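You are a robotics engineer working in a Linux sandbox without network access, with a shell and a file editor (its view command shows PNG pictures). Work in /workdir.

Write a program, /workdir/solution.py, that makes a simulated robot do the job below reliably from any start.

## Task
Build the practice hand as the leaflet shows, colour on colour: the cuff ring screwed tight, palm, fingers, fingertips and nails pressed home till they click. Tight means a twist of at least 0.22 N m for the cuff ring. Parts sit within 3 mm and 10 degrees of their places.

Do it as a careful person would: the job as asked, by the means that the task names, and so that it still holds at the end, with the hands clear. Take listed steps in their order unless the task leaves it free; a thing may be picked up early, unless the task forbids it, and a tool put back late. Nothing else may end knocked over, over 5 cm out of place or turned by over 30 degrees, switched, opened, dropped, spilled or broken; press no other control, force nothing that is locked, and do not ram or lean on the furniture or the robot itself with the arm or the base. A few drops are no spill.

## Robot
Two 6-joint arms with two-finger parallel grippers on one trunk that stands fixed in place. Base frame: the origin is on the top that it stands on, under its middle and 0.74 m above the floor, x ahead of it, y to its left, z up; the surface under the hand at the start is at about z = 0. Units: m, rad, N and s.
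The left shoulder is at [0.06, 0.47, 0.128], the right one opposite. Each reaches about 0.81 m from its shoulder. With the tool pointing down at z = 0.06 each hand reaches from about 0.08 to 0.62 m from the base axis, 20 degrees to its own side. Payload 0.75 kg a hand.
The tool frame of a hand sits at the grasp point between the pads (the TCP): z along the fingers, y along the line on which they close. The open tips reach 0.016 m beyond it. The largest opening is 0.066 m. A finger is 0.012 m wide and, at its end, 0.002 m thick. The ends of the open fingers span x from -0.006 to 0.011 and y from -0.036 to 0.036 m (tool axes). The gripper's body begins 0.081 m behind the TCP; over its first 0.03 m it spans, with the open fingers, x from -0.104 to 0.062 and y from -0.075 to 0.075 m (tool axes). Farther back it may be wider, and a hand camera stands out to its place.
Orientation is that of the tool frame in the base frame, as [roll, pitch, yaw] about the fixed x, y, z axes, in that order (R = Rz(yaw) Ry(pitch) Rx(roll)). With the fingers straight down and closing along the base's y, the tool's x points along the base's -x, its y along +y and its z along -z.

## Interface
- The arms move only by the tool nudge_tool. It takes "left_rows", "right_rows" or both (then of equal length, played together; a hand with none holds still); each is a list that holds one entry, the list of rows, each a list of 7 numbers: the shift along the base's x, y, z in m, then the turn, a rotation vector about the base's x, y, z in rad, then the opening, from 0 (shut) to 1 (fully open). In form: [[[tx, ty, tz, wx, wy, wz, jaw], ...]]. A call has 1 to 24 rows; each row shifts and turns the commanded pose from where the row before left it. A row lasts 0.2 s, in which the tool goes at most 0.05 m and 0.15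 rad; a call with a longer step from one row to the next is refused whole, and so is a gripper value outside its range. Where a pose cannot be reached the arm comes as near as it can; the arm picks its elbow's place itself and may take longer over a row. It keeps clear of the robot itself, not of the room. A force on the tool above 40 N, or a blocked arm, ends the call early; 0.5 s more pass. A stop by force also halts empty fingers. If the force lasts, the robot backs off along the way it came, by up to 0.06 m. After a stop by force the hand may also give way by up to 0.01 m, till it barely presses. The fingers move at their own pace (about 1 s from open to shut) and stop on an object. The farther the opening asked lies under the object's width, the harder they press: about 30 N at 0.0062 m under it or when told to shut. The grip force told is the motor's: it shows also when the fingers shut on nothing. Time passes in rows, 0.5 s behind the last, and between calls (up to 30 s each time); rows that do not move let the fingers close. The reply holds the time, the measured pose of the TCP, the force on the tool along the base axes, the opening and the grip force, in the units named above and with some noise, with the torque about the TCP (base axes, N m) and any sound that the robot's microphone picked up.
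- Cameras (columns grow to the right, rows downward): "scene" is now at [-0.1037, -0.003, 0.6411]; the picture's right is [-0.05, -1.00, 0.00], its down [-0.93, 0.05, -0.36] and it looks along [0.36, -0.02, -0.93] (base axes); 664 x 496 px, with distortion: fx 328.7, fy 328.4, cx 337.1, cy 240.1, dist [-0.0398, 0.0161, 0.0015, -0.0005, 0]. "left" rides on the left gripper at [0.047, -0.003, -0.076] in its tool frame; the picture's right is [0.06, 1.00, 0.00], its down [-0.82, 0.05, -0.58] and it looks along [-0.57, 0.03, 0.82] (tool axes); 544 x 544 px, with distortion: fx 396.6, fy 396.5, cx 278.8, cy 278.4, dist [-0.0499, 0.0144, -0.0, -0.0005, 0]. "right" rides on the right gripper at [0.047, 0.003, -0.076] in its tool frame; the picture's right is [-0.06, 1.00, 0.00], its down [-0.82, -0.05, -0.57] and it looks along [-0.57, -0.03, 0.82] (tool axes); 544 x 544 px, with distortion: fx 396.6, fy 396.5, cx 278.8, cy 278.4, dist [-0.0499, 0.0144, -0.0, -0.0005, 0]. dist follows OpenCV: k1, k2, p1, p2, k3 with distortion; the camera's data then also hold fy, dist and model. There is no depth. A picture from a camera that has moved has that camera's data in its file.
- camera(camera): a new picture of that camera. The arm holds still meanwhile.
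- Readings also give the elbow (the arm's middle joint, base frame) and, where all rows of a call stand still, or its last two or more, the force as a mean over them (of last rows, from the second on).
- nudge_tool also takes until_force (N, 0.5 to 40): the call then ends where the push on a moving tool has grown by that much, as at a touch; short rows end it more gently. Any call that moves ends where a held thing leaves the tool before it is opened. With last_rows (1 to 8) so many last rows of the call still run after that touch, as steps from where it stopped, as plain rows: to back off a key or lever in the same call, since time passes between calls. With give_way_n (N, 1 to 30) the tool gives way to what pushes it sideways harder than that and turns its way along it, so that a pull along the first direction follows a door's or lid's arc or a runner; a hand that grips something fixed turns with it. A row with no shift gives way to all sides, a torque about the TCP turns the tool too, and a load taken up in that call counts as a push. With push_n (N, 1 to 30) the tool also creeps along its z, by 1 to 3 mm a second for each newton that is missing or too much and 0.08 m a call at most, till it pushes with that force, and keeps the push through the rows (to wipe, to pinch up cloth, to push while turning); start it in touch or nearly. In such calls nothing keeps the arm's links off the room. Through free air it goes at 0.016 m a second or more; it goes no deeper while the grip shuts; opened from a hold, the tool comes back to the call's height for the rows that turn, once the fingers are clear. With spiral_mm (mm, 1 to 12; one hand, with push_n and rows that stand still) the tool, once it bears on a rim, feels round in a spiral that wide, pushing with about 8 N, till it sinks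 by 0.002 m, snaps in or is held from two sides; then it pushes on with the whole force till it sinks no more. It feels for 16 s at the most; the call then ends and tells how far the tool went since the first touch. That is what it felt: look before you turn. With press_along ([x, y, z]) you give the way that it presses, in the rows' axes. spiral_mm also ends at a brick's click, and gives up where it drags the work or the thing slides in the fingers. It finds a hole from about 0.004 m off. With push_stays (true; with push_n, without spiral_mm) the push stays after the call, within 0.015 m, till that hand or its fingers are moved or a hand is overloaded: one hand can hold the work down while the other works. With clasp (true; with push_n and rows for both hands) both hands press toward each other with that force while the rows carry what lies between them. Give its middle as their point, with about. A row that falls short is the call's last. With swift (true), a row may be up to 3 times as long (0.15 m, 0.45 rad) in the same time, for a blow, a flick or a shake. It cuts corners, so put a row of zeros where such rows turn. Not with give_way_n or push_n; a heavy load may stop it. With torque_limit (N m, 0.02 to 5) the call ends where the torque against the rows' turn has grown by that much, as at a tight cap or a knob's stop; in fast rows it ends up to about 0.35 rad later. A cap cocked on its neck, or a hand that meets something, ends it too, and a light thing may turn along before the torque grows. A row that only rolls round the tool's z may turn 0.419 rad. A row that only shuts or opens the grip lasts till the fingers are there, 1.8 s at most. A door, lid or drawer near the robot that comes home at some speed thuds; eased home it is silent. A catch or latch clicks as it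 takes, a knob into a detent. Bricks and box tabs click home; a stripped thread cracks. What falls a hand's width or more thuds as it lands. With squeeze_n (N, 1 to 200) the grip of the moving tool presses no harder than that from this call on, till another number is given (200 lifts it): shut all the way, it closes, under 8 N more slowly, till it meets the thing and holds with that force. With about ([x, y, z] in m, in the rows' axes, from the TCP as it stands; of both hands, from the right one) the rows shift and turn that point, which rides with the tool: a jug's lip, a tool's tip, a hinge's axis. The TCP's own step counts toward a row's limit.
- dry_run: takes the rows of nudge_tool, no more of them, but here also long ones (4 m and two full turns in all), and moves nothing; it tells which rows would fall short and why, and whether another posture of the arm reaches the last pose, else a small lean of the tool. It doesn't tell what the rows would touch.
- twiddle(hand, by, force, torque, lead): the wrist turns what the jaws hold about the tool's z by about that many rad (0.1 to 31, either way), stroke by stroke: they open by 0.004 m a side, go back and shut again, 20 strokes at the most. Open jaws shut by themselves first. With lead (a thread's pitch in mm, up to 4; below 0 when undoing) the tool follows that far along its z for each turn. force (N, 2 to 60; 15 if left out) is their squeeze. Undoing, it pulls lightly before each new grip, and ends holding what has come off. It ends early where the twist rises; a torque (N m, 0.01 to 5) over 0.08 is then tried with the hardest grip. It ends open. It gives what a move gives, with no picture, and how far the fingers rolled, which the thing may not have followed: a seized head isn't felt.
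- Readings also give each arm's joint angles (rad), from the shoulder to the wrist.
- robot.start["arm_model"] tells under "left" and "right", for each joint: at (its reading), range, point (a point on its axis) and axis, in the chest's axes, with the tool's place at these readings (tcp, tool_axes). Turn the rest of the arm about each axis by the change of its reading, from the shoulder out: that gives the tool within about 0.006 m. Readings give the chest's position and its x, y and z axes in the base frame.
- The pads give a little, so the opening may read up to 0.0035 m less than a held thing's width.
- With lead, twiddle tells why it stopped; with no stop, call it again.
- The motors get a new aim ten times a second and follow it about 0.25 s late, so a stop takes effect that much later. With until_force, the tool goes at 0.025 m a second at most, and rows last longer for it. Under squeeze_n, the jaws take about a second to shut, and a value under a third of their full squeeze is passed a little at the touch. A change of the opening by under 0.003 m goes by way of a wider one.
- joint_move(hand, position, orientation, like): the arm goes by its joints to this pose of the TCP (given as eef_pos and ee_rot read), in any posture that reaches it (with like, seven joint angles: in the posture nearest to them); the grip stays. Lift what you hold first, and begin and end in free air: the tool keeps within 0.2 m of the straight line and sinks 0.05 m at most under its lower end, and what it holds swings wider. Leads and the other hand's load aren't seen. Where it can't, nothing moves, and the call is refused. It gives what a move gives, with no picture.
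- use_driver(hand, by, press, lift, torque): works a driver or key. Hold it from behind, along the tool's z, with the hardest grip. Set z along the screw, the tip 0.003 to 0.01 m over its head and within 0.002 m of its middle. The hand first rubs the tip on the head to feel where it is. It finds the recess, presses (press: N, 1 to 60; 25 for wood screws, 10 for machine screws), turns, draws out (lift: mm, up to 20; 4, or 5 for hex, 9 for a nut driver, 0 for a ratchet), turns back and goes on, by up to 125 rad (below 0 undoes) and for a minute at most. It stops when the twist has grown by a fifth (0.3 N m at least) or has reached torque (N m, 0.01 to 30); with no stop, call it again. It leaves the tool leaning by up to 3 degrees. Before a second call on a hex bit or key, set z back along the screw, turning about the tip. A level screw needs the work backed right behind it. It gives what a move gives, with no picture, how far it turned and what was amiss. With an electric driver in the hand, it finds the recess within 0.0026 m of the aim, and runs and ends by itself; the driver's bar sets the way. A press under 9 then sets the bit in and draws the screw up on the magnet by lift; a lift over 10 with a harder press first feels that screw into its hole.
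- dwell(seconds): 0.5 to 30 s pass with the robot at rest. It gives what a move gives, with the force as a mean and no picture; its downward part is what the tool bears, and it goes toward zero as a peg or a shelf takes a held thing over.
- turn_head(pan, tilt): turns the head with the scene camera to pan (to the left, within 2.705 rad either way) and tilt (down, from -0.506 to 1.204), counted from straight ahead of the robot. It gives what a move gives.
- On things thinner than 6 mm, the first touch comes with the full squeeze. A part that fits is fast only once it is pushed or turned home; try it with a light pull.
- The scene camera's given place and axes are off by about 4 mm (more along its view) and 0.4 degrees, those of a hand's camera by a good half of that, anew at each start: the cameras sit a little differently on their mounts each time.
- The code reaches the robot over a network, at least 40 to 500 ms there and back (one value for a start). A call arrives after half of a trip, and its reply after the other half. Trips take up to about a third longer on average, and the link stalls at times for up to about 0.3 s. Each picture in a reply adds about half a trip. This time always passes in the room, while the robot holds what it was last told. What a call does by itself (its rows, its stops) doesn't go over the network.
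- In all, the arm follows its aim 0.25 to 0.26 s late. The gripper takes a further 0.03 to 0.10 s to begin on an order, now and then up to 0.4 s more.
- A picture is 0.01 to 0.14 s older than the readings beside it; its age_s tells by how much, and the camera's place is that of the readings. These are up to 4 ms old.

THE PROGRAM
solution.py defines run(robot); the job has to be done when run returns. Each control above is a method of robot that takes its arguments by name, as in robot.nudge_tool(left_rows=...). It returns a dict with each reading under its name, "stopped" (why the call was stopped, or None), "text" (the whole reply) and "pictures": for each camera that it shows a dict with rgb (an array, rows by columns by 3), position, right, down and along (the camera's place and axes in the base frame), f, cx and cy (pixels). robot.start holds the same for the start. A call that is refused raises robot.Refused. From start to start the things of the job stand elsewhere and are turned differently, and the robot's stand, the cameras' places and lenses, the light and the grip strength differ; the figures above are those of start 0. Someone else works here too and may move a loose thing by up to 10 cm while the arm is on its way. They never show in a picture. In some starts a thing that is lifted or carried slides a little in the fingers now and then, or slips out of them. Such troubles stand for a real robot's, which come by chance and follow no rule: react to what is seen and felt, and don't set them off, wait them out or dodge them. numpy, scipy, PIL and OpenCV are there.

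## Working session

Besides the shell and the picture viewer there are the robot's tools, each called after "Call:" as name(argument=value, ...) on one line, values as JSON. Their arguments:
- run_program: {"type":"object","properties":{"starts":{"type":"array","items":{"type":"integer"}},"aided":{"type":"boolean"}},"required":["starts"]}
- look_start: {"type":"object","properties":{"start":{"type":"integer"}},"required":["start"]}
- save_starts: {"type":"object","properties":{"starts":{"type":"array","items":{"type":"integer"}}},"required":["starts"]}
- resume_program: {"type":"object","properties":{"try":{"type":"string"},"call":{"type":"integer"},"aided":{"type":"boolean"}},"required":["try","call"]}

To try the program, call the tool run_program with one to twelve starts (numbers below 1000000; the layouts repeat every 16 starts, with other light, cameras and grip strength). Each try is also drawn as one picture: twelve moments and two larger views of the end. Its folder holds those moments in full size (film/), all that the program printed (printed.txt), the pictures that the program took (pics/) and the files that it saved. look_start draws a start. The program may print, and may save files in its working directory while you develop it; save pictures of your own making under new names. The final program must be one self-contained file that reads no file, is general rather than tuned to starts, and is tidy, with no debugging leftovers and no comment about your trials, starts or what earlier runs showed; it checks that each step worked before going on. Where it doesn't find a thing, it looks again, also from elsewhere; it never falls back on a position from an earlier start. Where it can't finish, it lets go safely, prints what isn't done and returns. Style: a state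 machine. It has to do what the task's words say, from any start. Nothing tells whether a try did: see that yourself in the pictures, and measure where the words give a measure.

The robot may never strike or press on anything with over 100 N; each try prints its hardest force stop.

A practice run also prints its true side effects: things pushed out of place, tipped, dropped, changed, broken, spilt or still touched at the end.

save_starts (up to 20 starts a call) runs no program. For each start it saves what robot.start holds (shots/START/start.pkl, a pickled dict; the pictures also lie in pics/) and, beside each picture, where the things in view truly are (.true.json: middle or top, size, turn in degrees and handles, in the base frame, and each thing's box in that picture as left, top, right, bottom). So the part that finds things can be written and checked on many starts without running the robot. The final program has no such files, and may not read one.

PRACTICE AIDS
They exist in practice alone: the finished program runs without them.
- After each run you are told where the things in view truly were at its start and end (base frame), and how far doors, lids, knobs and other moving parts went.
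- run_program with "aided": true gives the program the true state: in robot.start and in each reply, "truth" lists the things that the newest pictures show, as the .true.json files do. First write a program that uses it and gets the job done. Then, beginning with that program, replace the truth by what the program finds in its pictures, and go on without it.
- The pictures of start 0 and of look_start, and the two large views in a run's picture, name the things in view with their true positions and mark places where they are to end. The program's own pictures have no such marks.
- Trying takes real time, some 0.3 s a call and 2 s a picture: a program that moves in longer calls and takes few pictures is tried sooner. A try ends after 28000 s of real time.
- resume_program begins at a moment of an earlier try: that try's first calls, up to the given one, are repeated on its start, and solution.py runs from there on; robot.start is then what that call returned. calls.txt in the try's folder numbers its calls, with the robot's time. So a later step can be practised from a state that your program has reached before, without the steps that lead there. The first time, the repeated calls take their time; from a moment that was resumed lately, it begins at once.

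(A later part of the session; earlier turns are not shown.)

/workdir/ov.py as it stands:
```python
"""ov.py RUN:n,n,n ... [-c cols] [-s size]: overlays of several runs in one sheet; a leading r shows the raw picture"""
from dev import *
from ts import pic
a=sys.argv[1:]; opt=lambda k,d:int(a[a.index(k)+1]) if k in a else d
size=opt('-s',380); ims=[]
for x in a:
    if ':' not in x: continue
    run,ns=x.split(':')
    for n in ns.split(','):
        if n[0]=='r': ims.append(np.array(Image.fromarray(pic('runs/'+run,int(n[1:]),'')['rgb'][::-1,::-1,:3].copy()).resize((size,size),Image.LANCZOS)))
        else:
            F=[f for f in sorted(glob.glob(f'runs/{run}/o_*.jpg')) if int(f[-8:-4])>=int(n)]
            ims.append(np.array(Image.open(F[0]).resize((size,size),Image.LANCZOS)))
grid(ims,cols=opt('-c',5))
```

```bash
cd /workdir; cat ex_rake.py; cat ex_drop.py; cat lg.py; cat dev.py
```

```text
import dev
from dev import *
rng=np.random.default_rng()
S=dict(k=0,raked=0,drop=False,last=None)
def choose(job):
    world,planner=job.world,job.planner; job.handling=None; S['k']+=1; S['drop']=S['soft']=S['shed']=False
    lying=[t for t in world.things.values() if t.kind=='nail' and t.on is None]
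    if S['last']:
        n,a,b=S['last']; S['last']=None
        if n in world.things: print('RAKED',n,'wanted',((b-a)*1e3).round()[:2],'got',((world[n].middle-a)*1e3).round()[:2],'down' if world[n].place[2,1]>0 else 'up')
        else: print('RAKED and lost',n)
    for t in lying:
        h=holds_of(t.name); job.task='the %s %d'%(t.name,S['k'])
        if S['raked']<1:
            S['raked']+=1; lying0=Planner.lying; strain0=Space.strain
            Planner.lying=lambda s,t,spots,o:(None,None,lying0(s,t,spots,o)[2]*.3+12*rng.random((len(spots),1))-12*norm(spots-t.middle)[:,None])
            Space.strain=lambda s,p,w:strain0(s,p,w)+rng.random(p[0].shape[:-2])*6
            try: m=planner.raking(t,np.zeros((2,len(h.poses))))
            finally: Planner.lying=lying0; Space.strain=strain0
            if not np.isfinite(m.cost): continue
            T=t.place@m.hold.pose
            print('TRY RAKE',t.name,'down' if t.place[2,1]>0 else 'up','down in tool',-T[2,:3],'way in nail',t.place[:3,:3].T@(m.goal-t.place)[:3,3],'z %.0f'%(t.middle[2]*1e3))
            S['last']=(t.name,t.middle,carry(m.goal,t.shape.middle))
        else:
            m=planner.move(t,planner.taking(t))
            if m.cost>HOPELESS: continue
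            S['soft']=rng.random()<.5; S['level']=rng.random()<.5
            if S['level'] and m.hold.width:
                up=t.place[:3,:3].T@UP; th=np.arctan(up[0]/up[1]); m=m._replace(hold=m.hold._replace(pose=pose((0,-.0016,0),rot_z(-th))@pose((0,.0016,0))@m.hold.pose))
            if isinstance(m.on,Arm) and rng.random()<.6: S['shed']=True
            print('TRY TAKE',t.name,'soft'*S['soft'],'level'*S['level'],'roll %.0f'%(np.arcsin(t.place[2,0])/DEG),'down' if t.place[2,1]>0 else 'up',desc(m),type(m.on).__name__)
        job.handling=Handling(world,t,m); return State.APPROACH
    left=[t for t in world.things.values() if t.kind=='nail' and t.on is not None]
    if not left: raise Stop()
    t=min(left,key=lambda t:planner.taking(t).min()+2*rng.random()); h=holds_of(t.name); c=planner.taking(t); a,k=np.unravel_index(c.argmin(),c.shape)
    spot=min(planner.free_spots(t,.03)[:4],key=lambda T:norm(T[:3,3]-t.middle)); S['drop']=True; S['raked']=0; job.task='the %s %d'%(t.name,S['k'])
    job.handling=Handling(world,t,Move(c.min(),world.arms[a],h[k],None,pose(spot[:3,3],t.place[:3,:3]),False)); return State.APPROACH
def go(robot):
    carry0=Job.carry; anew0=Job.plan_anew
    Planner.seating=lambda s,t:np.tile(holds_of(t.name).poor_view,(2,1))
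    Job.plan_anew=lambda s,direct:anew0(s,direct and s.handling.move.hold.width>.005)
    def carry_(job):
        h=job.handling; a=h.arm
        if S['drop']:
            S['drop']=False; travel(job.world,a,a.joints_at(h.tool_at(0.06))); print('DROP'); a.grip(0.03); a.held=None; job.world.forget(h.thing); return State.RECOVER
        return carry0(job)
    Job.carry=carry_
    grip0=Arm.grip; hand0=Job.hand_over
    def grip(a,width):
        if width==0 and S['soft'] and a.held is None and not any(x.held for x in JOB[0].world.arms):
            a.jaw=0; a.soft=True; a.send([np.zeros(7)]*2,squeeze_n=8); print('    grip %d w%.1f f%.0f'%(a.robot.n,a.width*1e3,a.reply[a.side+'_gripper_force'])); return
        if getattr(a,'soft',0) and width:
            grip0(a,width); a.soft=False; a.send([np.r_[np.zeros(6),a.jaw]],squeeze_n=200); return
        grip0(a,width)
    def hand(job):
        h=job.handling
        if S['shed']: h.move=job.planner.shedding(h.thing,h.move); S['raked']=int(rng.random()<.6); return State.CARRY
        return hand0(job)
    Arm.grip=grip; Job.hand_over=hand
    dev.drive(robot,calls=520,choose=choose)
import dev
from dev import *
def go(robot,resume,drops,calls=600,seed=0,**k):
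    """lets the named parts fall once on their way"""
    rng=np.random.default_rng(seed); carry0=Job.carry; left=list(drops)
    def carry_(job):
        h=job.handling; a=h.arm
        if h.thing.name in left:
            left.remove(h.thing.name)
            goal=a.joints_at(h.tool_at(0.05)); path=Space(job.world,a,load=a.held,at_once=True).route(a.q,goal,a.width)
            Q=np.concatenate([np.linspace(x,y,12) for x,y in zip([a.q]+path,path)]); d=np.cumsum(np.r_[0,sweep(Q[1:],Q[:-1])])
            q=Q[np.searchsorted(d,d[-1]*rng.uniform(.25,.8))]
            travel(job.world,a,q); print('DROP at',a.T[:3,3]); a.grip(0.02); a.grip(0)
        return carry0(job)
    Job.carry=carry_
    dev.drive(robot,resume=resume,calls=calls,**k)
"""lg.py RUN [from to] [-v]: a compact view of a log"""
import sys,re,glob
a=[x for x in sys.argv[1:] if x[0]!='-']; v='-v' in sys.argv; b='-b' in sys.argv
lo,hi=(int(a[1]),int(a[2])) if len(a)>2 else (0,99999); n=0
for l in open(glob.glob(f'/workdir/runs/{a[0]}/log.txt')[0]):
    m=re.match(r'(?:#|  look |  recognise |  RESPIN |  SLID |   \[|    (?:settle|lower|press|draw_out|roll|push|grip) )(\d+)',l)
    if m: n=int(m.group(1))
    if not lo<=n<=hi: continue
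    l=re.sub(r' ?stops so far: \d+, the hardest at \d+ N','',l.rstrip())
    if re.match(r'   \[\d+ \w+\]$',l): continue
    if not v:
        if re.match(r'#\d+ (CHOOSE|GRASP|CARRY|PUT|LET_GO|SURVEY)|  recognise|    roll|    settle|    screw|    press|    push|    grip|.* is in place|   \[\d+ nudge_tool\] heard: snap$',l): continue
        if l.startswith('  look') and ('FAIL' not in l or b): continue
        if l.startswith('    run missing [] bad []'): continue
        if b and re.match(r'    (lower|draw_out|lift True|move_base)',l): continue
        if l.startswith('  look'): l=l.split(' d[')[0]
    print(re.sub(r'-0\.0\b|(?<=\d)\.0\b',lambda m:'0' if m.group(0)[0]=='-' else '',l).replace(', ',',').replace('; the commanded pose is now the measured one','')[:170])
"""loads the src pieces into one namespace, with development helpers"""
import glob,pickle,json,os,sys,time
def _load():
    g=globals()
    if not os.path.exists('/workdir/src/a_size.py'): g['DIM']=json.load(open('/workdir/dim.json'))
    for f in sorted(glob.glob('/workdir/src/[a-z]_*.py')): exec(compile(open(f).read(),f,'exec'),g)
_load()
np.set_printoptions(precision=2,suppress=True,linewidth=220)
from PIL import Image
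U=np.array([1e3]*3+[57.3]*3)
def overlay(view,bodies,r=None,centre=None,size=400,label='',flip=True):
    d=Drawing(view,bodies); e=d.edges(2.5)
    im=np.clip(view.rgb,0,255).astype(np.uint8)
    if centre is None: centre=view.size/2
    if r is None: r=view.size.max()/2
    s=size/(2*r); M=np.array([[s,0,size/2-s*centre[0]],[0,s,size/2-s*centre[1]]])
    if flip: M=np.array([[-s,0,size/2+s*centre[0]],[0,-s,size/2+s*centre[1]]])
    im=cv2.warpAffine(im,M,(size,size),flags=cv2.INTER_CUBIC)
    if e is not None and len(e['uv']):
        off,sc=find_edges(view,e,2)
        for uv,o,c in zip(e['uv']@M[:,:2].T+M[:,2],off,sc):
            cv2.circle(im,tuple(int(x) for x in np.round(uv*4)),3,(0,255,0) if c>.15 and abs(o)<1 else (255,0,255),-1,cv2.LINE_AA,2)
    cv2.putText(im,label,(2,12),0,0.42,(255,255,0),1,cv2.LINE_AA)
    return im
def grid(ims,out='/workdir/v/m.png',cols=5):
    ims=list(ims); cols=min(cols,len(ims)); ims+= [np.zeros_like(ims[0])]*(-len(ims)%cols)
    Image.fromarray(np.vstack([np.hstack(ims[i:i+cols]) for i in range(0,len(ims),cols)])).save(out)
def myname(n):
    for k in ('base','wrist','ring','palm'):
        if k in n: return k
    if 'board' in n or n=='leaflet': return n
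    return n.split('-')[0].split()[0]+(' nail' if 'nail' in n else ' tip' if 'tip' in n else ' finger')
def true_pose(t):
    s=shape_of(myname(t['name'])); R=rot_z(t['yaw']*DEG); m=s.middle.copy(); m[2]=0
    return pose(np.r_[t['centre'][:2],t['foot_top_z'][0]+(0.006 if 'nail tip' in t['name'] else 0)]-R@m,R)
def layout(start):
    T={}
    for f in glob.glob(f'/workdir/shots/{start%16}/pics/*.true.json'):
        d=json.load(open(f)); T.update({myname(x['name']):x for x in (d if isinstance(d,list) else d['things'])})
    return T
class Tap:
    """stands in for the robot: counts calls, keeps truth and prints unusual text"""
    def __init__(s,robot): s.r=robot; s.start=robot.start; s.Refused=robot.Refused; s.n=0; s.pics=0; s.truth={}; s.note(robot.start); s.clock=0
    def note(s,r): s.now={myname(t['name']):t for t in r.get('truth',[])}; s.truth.update({myname(t['name']):t for t in r.get('truth',[])}); s.clock=r.get('clock',getattr(s,'clock',0))
    def __getattr__(s,k):
        def f(**kw):
            if s.n>s.__dict__.get('limit',1e9): raise Stop()
            r=getattr(s.r,k)(**kw); s.n+=1; s.pics+=k=='camera'; s.note(r)
            extra=[l for l in r['text'].split('\n') if l and not l.startswith(('clock','left_','right_','chest','head pan','left joints allow','right joints allow','picture','The picture','stops so far'))]
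            if k not in('camera',) and extra: print('   [%d %s]'%(s.n,k),*dict.fromkeys(x.replace('; the commanded pose is now the measured one','; RESET') for x in extra))
            return r
        return f
class Fixed:
    def __init__(s): s.T=np.eye(4)
def shot(s): return pickle.load(open(f'/workdir/shots/{s}/start.pkl','rb'))
def scene_view(pic): return View(pic,Fixed(),camera_pose(pic))
class Dummy:
    def __init__(s,start): s.start=start
def keep(view):
    """a view, frozen, small enough to store"""
    import copy
    v=copy.copy(view); v.masks={}; v.carrier=Fixed(); v.carrier.T=view.carrier.T.copy(); v.rgb=np.clip(view.rgb*200,0,65535).astype(np.uint16); return v
def thaw(v):
    v.rgb=v.rgb.astype(np.float32)/200 if v.rgb.dtype==np.uint16 else v.rgb; return v
def lying_pose(t,roll=0.):
    n=myname(t['name']); s=shape_of(n); R=rot_z(t['yaw']*DEG)@rot_x(t['tilt']*DEG)@rot_z(roll*(n!='palm'))
    return pose(np.array(t['centre'])-R@s.middle,R)
def quiet(): sys.stdout=open('log.txt','w',buffering=1)
Fixed.chain=lambda s:[s]
Fixed.place=property(lambda s:s.T)
def errors(w,truth):
    out=[]
    for n,t in w.things.items():
        if n in truth and n!='leaflet':
            x=truth[n]; e=(t.middle-x['centre'])*1e3; dy=wrap(heading(t.place[:3,0])-x['yaw']*DEG)/DEG*(n!='ring')
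            if x['tilt']>30: dy=0
            out.append((n,e.round(1).tolist(),round(float(dy)),round(tilt_of(t.place)/DEG-x['tilt'])))
    return out
def spy():
    """logs looks and keeps small overlays"""
    look=World.look
    def wrapped(w,view,subjects=(),**k):
        t0=time.time(); arm=view.carrier; before=arm.T; rel=[inv(arm.T)@s.place for s in subjects]
        ok=look(w,view,subjects,**k)
        if subjects:
            print('  look %d %s %s'%(w.robot.n,arm.side[0],'ok' if ok else 'FAIL'),*['|%s m%.2f n%d d%s'%(s.name,s.match,s.seen,np.round(gap(s.place,arm.T@x)*U,1).tolist()) for s,x in zip(subjects,rel)])
            s=subjects[-1]; d=norm(s.middle-view.T[:3,3]); r=float(np.clip(396*.75*norm(s.shape.high-s.shape.low)/d,110,280))
            m=[(b,b.mute,b.match,b.seen) for b in list(w.things.values())]
            for b in subjects: b.mute=False
            im=overlay(view,w.in_sight(view)+[arm.jaws],r=r,centre=view.project(s.middle)[0],size=380,label='%d %s %s'%(w.robot.n,s.name,'' if ok else 'FAIL'))
            Image.fromarray(im).save('o_%04d.jpg'%w.robot.n,quality=88)
        return ok
    World.look=wrapped
    g=globals(); rec=g['recognise']; rs=g['respin']
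    def recognise(w,view,around,blob,names):
        t0=time.time(); x=rec(w,view,around,blob,names); print('  recognise',w.robot.n,blob.point,'%.3f'%blob.size,x and (x.name,round(float(x.score),2),round(tilt_of(x.T)/DEG)),'%.1fs'%(time.time()-t0)); return x
    def respin(w,view,thing):
        x=rs(w,view,thing)
        if x is not None: print('  RESPIN',w.robot.n,thing.name,gap(x,thing.place)*U)
        return x
    g['recognise']=recognise; g['respin']=respin
    sp=g['slid_pose']
    def slid_pose(w,view,thing):
        x=sp(w,view,thing)
        if x is not None: print('  SLID',w.robot.n,thing.name,(gap(x,thing.T)*U).round(1).tolist())
        return x
    g['slid_pose']=slid_pose
def dump(w,name):
    r=w.robot; hold=[w,w.head]+w.arms
    for x in hold: x.robot=None
    pickle.dump((w,r.n,r.truth),open(name,'wb'))
    for x in hold: x.robot=r
def sheet(run,first=0,count=24,cols=6,size=300,pick=None):
    F=sorted(glob.glob(f'/workdir/runs/{run}*/o_*.jpg')); F=[f for f in F if (int(f[-8:-4]) in pick if pick else int(f[-8:-4])>=first)][:count]
    grid([np.array(Image.open(f).resize((size,size),Image.LANCZOS)) for f in F],cols=cols)
def trace():
    """logs the states and the details of inserting"""
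    g=globals()
    for st in State:
        n=st.name.lower()
        if hasattr(Job,n):
            def wrap_(fn,n):
                def f(job):
                    h=job.handling; t0=time.time()
                    print('#%d %s %s %s'%(job.world.robot.n,n.upper(),job.task,desc(h.move) if h and n in('approach','carry') else ''))
                    if n in('choose',): checkpoint(job)
                    return fn(job)
                return f
            setattr(Job,n,wrap_(getattr(Job,n),n))
    def after(cls,n,text):
        fn=getattr(cls,n)
        def f(s,*a,**k):
            r=fn(s,*a,**k); t=text(s,r,*a)
            if t: print('   ',n,t)
            return r
        setattr(cls,n,f)
    def off(h): return '%d off %s F %s w%.1f'%(h.world.robot.n,np.round(gap(inv(h.goal)@h.thing.place,np.eye(4))*U,1).tolist(),h.arm.force.round().tolist(),h.arm.width*1e3)
    for n in ('lower','press','draw_out'): after(Handling,n,lambda h,r,*a:off(h))
    after(Handling,'lift',lambda h,r:'%s in hand %s w%.1f'%(r,np.round(gap(h.thing.T,inv(h.move.hold.pose))*U,1).tolist(),h.arm.width*1e3))
    after(Arm,'settle',lambda a,r,T,p,*_:'%d %s'%(a.robot.n,np.round((carry(a.T,p)-carry(T,p))*1e3,1).tolist()))
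    after(Arm,'roll',lambda a,r,x,*_:'%d %s by %.0f q6 %.0f Tz %.2f F %s z %.1f'%(a.robot.n,r,x/DEG,a.q[5]/DEG,a.torque[2],a.force.round().tolist(),a.T[2,3]*1e3))
    def pushed(a,r,*_):
        h=JOB[0].handling
        return h and a.held and '%s lag %s'%(off(h),np.round((a.aim-a.q-lag_of(a.q)[0]-a.bias)/DEG,1).tolist())
    after(Arm,'push',pushed)
    after(Arm,'grip',lambda a,r,x:x==0 and '%d w%.1f f%.0f'%(a.robot.n,a.width*1e3,a.reply[a.side+'_gripper_force']))
    after(Handling,'touch_ground',lambda h,r:'%s low %.1f'%(np.round(gap(h.thing.place,h.arm.T@inv(h.move.hold.pose))*U,1).tolist(),carry(h.arm.T,jaw_points(.02))[:,2].min()*1e3))
    after(Turning,'screw',lambda s,r,*a:'%.0f %s %s'%(r[0]/DEG,r[1],truth_of(s.world,'ring','base')))
    after(Turning,'move_base',lambda s,r,goal:'left %s %s'%(gap(goal,s.world['base'].place)*U,truth_of(s.world,'base')))
    after(Handling,'let_go',lambda h,r:true_off(h.world,h.thing.name))
    after(Survey,'run',lambda s,r,*a:'missing %s bad %s'%(s.missing(),[e for e in errors(s.world,s.world.robot.truth) if norm(e[1])>7 or abs(e[2])>8 or abs(e[3])>8]))
def truth_of(w,*names): return [(n,t['centre'],t['yaw'],t['tilt'],t['foot_top_z']) for n in names for t in [w.robot.truth.get(n)] if t]
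def true_off(w,n):
    T=w.robot.truth
    if n not in T or 'base' not in T: return 'no truth'
    return 'TRUE %s %s tilt %s'%(n,np.round(gap(inv(true_pose(T['base'])@goal_of(n))@true_pose(T[n]),np.eye(4))*U)[[0,1,2,5]].tolist(),T[n]['tilt'])
def desc(m):
    R=m.hold.pose[:3,:3]; return '%s %.1f L%d b%d%s'%(m.arm.side[0],m.cost,round(np.arccos(np.clip(-R[2,2],-1,1))/DEG)*(1 if R[2,0]<1e-6 else -1),round(heading(-R[:,1])/DEG+90)%360,'' if m.final else ' ->(%.2f,%.2f)'%tuple(m.goal[:2,3]))
def checkpoint(job,kind='cp',more=()):
    w=job.world; r=w.robot; hold=[w,w.head]+w.arms; bodies=list(w.things.values())+[a.jaws for a in w.arms]; shapes=[b.shape for b in bodies]
    for x in hold: x.robot=None
    for b in bodies: b.shape=None
    try: pickle.dump((job,r.n,r.truth,*more),open('%s_%04d.pkl'%(kind,r.n),'wb'))
    finally:
        for x in hold: x.robot=r
        for b,s in zip(bodies,shapes): b.shape=s
def revive(w):
    w.dress(); w.__dict__.setdefault('ghosts',{})
    for a in w.arms: a.jaws.shape=jaws_shape(a.width)
    return w
def snaps(job):
    """keeps the state before each hand picture"""
    picture=Arm.picture
    def f(arm):
        v=picture(arm); r=job.world.robot; checkpoint(job,'sn',(arm.side,r.now,sys._getframe(1).f_code.co_name)); return v
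    Arm.picture=f
def snap(run,n):
    from ts import pic
    run=glob.glob(f'/workdir/runs/{run}')[0]; job,n,_,side,now,who=pickle.load(open(f'{run}/sn_{n:04d}.pkl','rb')); w=revive(job.world); a=w.arms[side=='right']
    w.robot=Dummy(None); w.robot.n=n; w.robot.truth=now
    return job,w,View(pic(run,n,''),a,a.eye),now,who
def restore(robot,run,n):
    job,n,truth=pickle.load(open(glob.glob(f'/workdir/runs/{run}*/cp_{n:04d}.pkl')[0],'rb')); w=job.world; r=Tap(robot); r.n=n; r.truth=truth
    for x in [w,w.head]+w.arms: x.robot=r
    revive(w); job.__dict__.setdefault('last',None); job.__dict__.setdefault('owed',0); return job
class Stop(Exception): pass
JOB=[None]
def drive(robot,resume=None,until=None,calls=4000,choose=None):
    """runs the job with logging; until: a part after which to stop"""
    import traceback
    quiet(); spy(); trace(); t0=time.time(); msg=''
    job=restore(robot,*resume) if resume else Job(Tap(robot)); r=job.world.robot; r.limit=r.n+calls; snaps(job); JOB[0]=job
    Job.choose0=choose or Job.choose
    Job.choose=lambda s:(_ for _ in ()).throw(Stop()) if until and all(s.world.is_seated(n) for n in until) else Job.choose0(s)
    if resume: Job.ready=lambda s: State.CHOOSE
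    try: job.run()
    except Stop: msg='stopped'
    except Exception as e: traceback.print_exc(file=sys.stdout); msg=repr(e)
    sys.stdout=sys.__stdout__
    print(msg,'seated',sum(job.world.is_seated(n) for n in PARTS),'owed',job.world.clicks_owed,'tight',job.tight,dict(job.setbacks),r.n,'calls',round(time.time()-t0),'s')
```

```bash
cd /workdir; python3 lg.py 038_start5 165 205 -v | cut -c1-170; echo ------; python3 lg.py 038_start5 370 402 -v; echo -----; python3 lg.py 038_start11 190 222 -v
```

```text
#166 SURVEY the red nail 4
    run missing [] bad [('ring',[3.5,8.6,-0.5],0,0)]
TRY TAKE red nail  level roll -12 down r 18.7 L-90 b102 ->(0.01,0.00) Arm
#171 APPROACH the red nail 5 r 18.7 L-90 b102 ->(0.01,0.00)
  look 174 r ok |red nail m0.71 n101 d[0.2,-0.7,-0.2,-1.5,0.2,1.9]
  look 174 r ok |red nail m0.71 n105 d[0,0,0,-0.8,0.1,-0.1]
#174 GRASP the red nail 5
  look 176 r ok |red nail m0.58 n126 d[-0.3,0,-0.1,-1,0.4,-0.3]
    settle 179 [0.7,-0.3,-0.7]
    touch_ground [-1.1,-0.5,1.5,-0.3,-0.1,0.1] low 3.2
    grip 181 w15.2 f33
  look 184 r ok |red nail m0.57 n118 d[0.1,0.8,-0.2,-1.3,1.4,1.7]
    lift True in hand [0.9,0.2,-1.8,3.6,0.8,-1.6] w15.2
#184 HAND_OVER the red nail 5
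  look 186 r ok |red nail m0.49 n115 d[0,-0.1,0.1,0.9,0.9,0.3]
  look 191 l ok |red nail m0.45 n115 d[1.1,0.3,-2.2,-1.7,2.2,0.3]
  look 193 l ok |red nail m0.30 n189 d[-0.1,0.5,-0.1,0.7,0.3,0.1]
    settle 196 [0.7,0.2,-0.2]
    grip 197 w2.6 f33
  look 202 l ok |red nail m0.72 n99 d[-0.3,0.4,-2.5,5.3,2.9,0.7]
#202 CARRY the red nail 5 l 18.7 L16 b0 ->(0.29,0.03)
  look 205 l ok |red nail m0.61 n93 d[-0.1,-0.5,-0.2,-0.9,0.4,0.6]
#205 PUT the red nail 5
------
  look 371 l ok |purple nail m0.72 n102 d[0.2,0,-0.3,-0.4,0.3,0.3]
  look 371 l ok |purple nail m0.71 n102 d[0,0,0,-0.2,0.1,0]
#371 GRASP the purple nail 10
  look 373 l ok |purple nail m0.70 n117 d[0.3,-0.2,0,0.1,0,0]
    settle 377 [-0.4,0.2,-1.3]
    touch_ground [-0.5,0.8,5,0.1,0.2,-0.1] low -1
    grip 380 w12.5 f8
    grip 380 w12.5 f8
  look 383 l ok |purple nail m0.61 n105 d[-0.1,0.2,0,-0.4,-0.3,0.3]
    lift True in hand [1.5,-0.1,-5.1,0.2,0.3,0.2] w12.5
#383 HAND_OVER the purple nail 10
  look 385 l ok |purple nail m0.58 n103 d[0,0,0,0,0,0.1]
  look 390 r FAIL |purple nail m0.15 n101 d[0,0,0,0,0,0]
  look 392 r FAIL |purple nail m0.17 n117 d[0,0,0,0,0,0]
    settle 398 [1.1,-1.4,-0.3]
    grip 399 w2.3 f33
   [400 nudge_tool] heard: thud stopped in row 2 (right hand): the held thing left the tool; RESET
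the purple nail 10: the left arm was stopped: stopped in row 2 (right hand): the held thing left the tool
#400 RECOVER the purple nail 10
    grip 401 w0 f26
    grip 402 w0 f26
-----
  look 191 r ok |green nail m0.78 n117 d[0.1,0.3,-0.3,-0.5,0.2,-0.1]
    settle 197 [1.1,0.2,-0.7]
    touch_ground [0,-1,3.8,-0.9,-0.1,-0.1] low -0.8
    grip 200 w17.7 f6
    grip 200 w17.7 f6
  look 203 r ok |green nail m0.67 n104 d[-0.2,0.9,-0.3,1.3,2.3,-0.4]
    lift True in hand [-0.5,-0.1,-3.8,2.2,1.7,-0.2] w14.5
#203 HAND_OVER the green nail 5
  look 205 r ok |green nail m0.66 n102 d[-0.3,-0.1,-0.1,0.1,-0.5,-0.2]
  look 209 l ok |green nail m0.43 n152 d[0.5,-0.5,0.7,-0.1,-0.6,-0.3]
  look 211 l ok |green nail m0.48 n168 d[0.4,0,0.1,-0.2,-0.2,-0.1]
    settle 214 [0.2,-0.2,-0.6]
    grip 215 w2.6 f33
  look 221 l ok |green nail m0.82 n105 d[-0.6,-0.8,1.6,-0.3,3.5,1.7]
#221 CARRY the green nail 5 l 8.9 L16 b0 ->(0.11,0.26)
```

```bash
cd /workdir; python3 lg.py 038_start5 204 222 -v; echo -----; python3 lg.py 038_start11 221 240 -v; echo ----;  python3 lg.py 038_start5 430 470 -v; echo ----; python3 lg.py 038_start7 330 375 -v; echo ---; python3 lg.py 038_start1 365 420 -v
```

```text
  look 205 l ok |red nail m0.61 n93 d[-0.1,-0.5,-0.2,-0.9,0.4,0.6]
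#205 PUT the red nail 5
    lower 209 off [0.3,-0.5,2.2,-0.1,-0.2,-0.1] F [1,-2,8] w2
#209 LET_GO the red nail 5
  look 214 l FAIL |red nail m0.02 n167 d[0,0,0,0,0,0]
  look 214 l FAIL |red nail m0.03 n164 d[0,0,0,0,0,0]
the red nail 5: the red nail is not where it was
#214 RECOVER the red nail 5
#217 SURVEY the red nail 5
  look 221 l FAIL |red nail m0.17 n107 d[0,0,0,0,0,0]
-----
  look 221 l ok |green nail m0.82 n105 d[-0.6,-0.8,1.6,-0.3,3.5,1.7]
#221 CARRY the green nail 5 l 8.9 L16 b0 ->(0.11,0.26)
  look 223 l ok |green nail m0.32 n107 d[-0.3,-0.3,-0.2,-0.3,0.1,1]
#223 PUT the green nail 5
    lower 229 off [6.2,-0.8,3.9,-0.2,-1.3,0] F [1,-3,8] w0.9
#229 LET_GO the green nail 5
  look 234 l FAIL |green nail m0.16 n163 d[0,0,0,0,0,0]
  look 234 l FAIL |green nail m0.15 n159 d[0,0,0,0,0,0]
the green nail 5: the green nail is not where it was
#234 RECOVER the green nail 5
#237 SURVEY the green nail 5
----
  look 430 r ok |purple nail m0.68 n118 d[0.1,0,-0.5,0.1,0.2,0]
    settle 433 [0.6,0,1.8]
    touch_ground [-0.5,-1.8,0.7,-0.3,0.4,-0.2] low 3.1
    grip 436 w11.9 f34
  look 439 r ok |purple nail m0.62 n99 d[0.5,0.6,0.3,-0.7,-1.7,1.2]
    lift True in hand [0.8,-0.3,-1.4,0.3,2,-1.1] w11.9
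#439 HAND_OVER the purple nail 11
  look 441 r ok |purple nail m0.63 n100 d[-0.2,-0.1,-0.1,-0.2,-0.1,-0.2]
  look 445 l ok |purple nail m0.30 n138 d[0.3,-0.1,0.7,0.6,-1.3,-0.5]
  look 447 l ok |purple nail m0.35 n155 d[-0.2,-0.1,0.4,0,0.6,0.3]
    settle 450 [0.5,-0.1,0.3]
    grip 451 w1.7 f33
  look 456 l ok |purple nail m0.66 n87 d[-0.7,-0.4,1.5,0.1,3.8,1.2]
#456 CARRY the purple nail 11 l 8.2 L16 b0 ->(0.29,0.03)
  look 458 l ok |purple nail m0.63 n100 d[-0.1,-0.1,0,-0.4,0.2,0.6]
#458 PUT the purple nail 11
    lower 462 off [-0.4,-0.2,1.1,-0.2,0.2,0.1] F [0,0,8] w1.7
#462 LET_GO the purple nail 11
  look 467 l FAIL |purple nail m0.02 n152 d[0,0,0,0,0,0]
  look 467 l FAIL |purple nail m0.01 n160 d[0,0,0,0,0,0]
the purple nail 11: the purple nail is not where it was
#467 RECOVER the purple nail 11
#470 SURVEY the purple nail 11
----
  look 330 r ok |red nail m0.73 n124 d[-0.2,-0.1,0.3,0.3,0.1,-0.3]
    let_go TRUE red nail [201,-23,-155,92] tilt 90
TRY TAKE red nail  level roll 2 up r 8.3 L90 b92 ->(0.01,0.00) Arm
#330 APPROACH the red nail 10 r 8.3 L90 b92 ->(0.01,0.00)
  look 333 r ok |red nail m0.77 n107 d[0.3,0.1,-0.2,-0.2,0.2,0]
  look 333 r ok |red nail m0.76 n108 d[0,0,-0.1,0.1,-0.1,0]
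#333 GRASP the red nail 10
  look 335 r ok |red nail m0.70 n130 d[0,0.2,0.3,0.1,-0.1,0]
    settle 338 [0.2,0.8,0.3]
    touch_ground [0.6,0.1,4.4,0.2,-0.2,0] low -0.5
    grip 341 w15.4 f33
  look 344 r ok |red nail m0.64 n109 d[0,0.8,0.4,0.1,0.2,-0.6]
    lift True in hand [0.1,0.1,-4.9,-0.3,-0.1,-0.1] w15.4
#344 HAND_OVER the red nail 10
  look 346 r ok |red nail m0.65 n112 d[0.1,0,0,0,-0.2,-0.1]
  look 350 l ok |red nail m0.57 n118 d[0.8,-0.9,3.3,1.1,-1,-0.1]
  look 352 l ok |red nail m0.40 n191 d[0.1,0.1,0,0.3,-0.1,0.1]
    settle 355 [0.4,0.2,0]
    grip 356 w3.5 f33
  look 361 l ok |red nail m0.67 n116 d[-1.2,-1.3,1.4,-2.8,5.7,2.7]
#361 CARRY the red nail 10 l 8.3 L16 b0 ->(0.33,0.03)
  look 363 l ok |red nail m0.54 n103 d[0.1,0,0.1,-0.4,-0.2,-0.2]
#363 PUT the red nail 10
    lower 367 off [0,-0.3,0.5,-0.3,0.1,0.1] F [1,0,6] w2.9
#367 LET_GO the red nail 10
  look 372 l FAIL |red nail m0.01 n178 d[0,0,0,0,0,0]
  look 372 l FAIL |red nail m0.02 n173 d[0,0,0,0,0,0]
the red nail 10: the red nail is not where it was
#372 RECOVER the red nail 10
#375 SURVEY the red nail 10
---
    settle 367 [0,-0.1,-1.5]
    touch_ground [-1.2,0,3.6,0.3,0.2,-0.2] low -0.6
    grip 370 w13.9 f32
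  look 373 l ok |green nail m0.68 n95 d[0.5,0.2,0.4,-0.9,-0.2,1.6]
    lift True in hand [-0.4,-0.2,-3.9,0,0.3,-1.6] w13.9
#373 HAND_OVER the green nail 12
  look 376 l ok |green nail m0.70 n95 d[0.1,0.1,0,0.3,-0.4,0.1]
  look 380 r ok |green nail m0.34 n149 d[0.8,-1,-1.1,0.1,-0.4,0.6]
  look 382 r ok |green nail m0.29 n165 d[0.4,-0.2,-0.7,0.3,-0.3,0.1]
    settle 385 [0.9,-0.4,-0.4]
    grip 386 w1.5 f31
  look 392 r ok |green nail m0.64 n105 d[2.6,1,1,1.5,-5.8,2]
#392 CARRY the green nail 12 r 7 L16 b0 ->(-0.05,-0.03)
  look 394 r ok |green nail m0.59 n104 d[0.3,0,0.1,-0.2,-0.7,0.1]
  look 394 r ok |green nail m0.63 n97 d[0.1,-0.1,0.1,-0.5,-0.3,0] |nail board m0.91 n109 d[-0.3,-0.9,0.1,0,0,0.3]
#394 PUT the green nail 12
  look 396 r ok |green nail m0.69 n100 d[0,-0.1,-0.1,-0.2,-0.2,0]
  look 396 r ok |green nail m0.71 n98 d[0,0.1,-0.1,-0.1,-0.1,-0.1] |nail board m0.90 n97 d[-0.1,0.2,0.2,0,0,0.1]
    settle 402 [3.3,3.9,4.1]
    lower 403 off [3.5,-1.8,13,-0.5,-0.8,0] F [2,-1,16] w0.9
    draw_out 404 off [3.4,-1.9,13,-0.5,-0.8,0.1] F [1,-1,7] w0.9
  look 406 r ok |green nail m0.71 n102 d[-0.1,0.4,-0.3,0.3,0.1,-0.3]
  look 406 r ok |green nail m0.72 n99 d[0,0.2,-0.3,0.1,0,-0.1] |nail board m0.91 n91 d[-0.1,-0.1,-0.1,0,0,-0.1]
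    settle 412 [1.3,2.1,3.5]
    lower 413 off [1.9,-0.9,11.4,-0.6,-0.5,0.1] F [4,0,18] w1.2
the green nail 12: the green nail is stuck
#419 RECOVER the green nail 12
   [420 nudge_tool] stopped in row 1 (right hand): the held thing left the tool; RESET
the green nail 12: the right arm was stopped: stopped in row 1 (right hand): the held thing left the tool
#420 RECOVER the green nail 12
```

```bash
cd /workdir; python3 ov.py 038_start5:383,385,390,392 -c 4 -s 450
```

```text
(no output)
```

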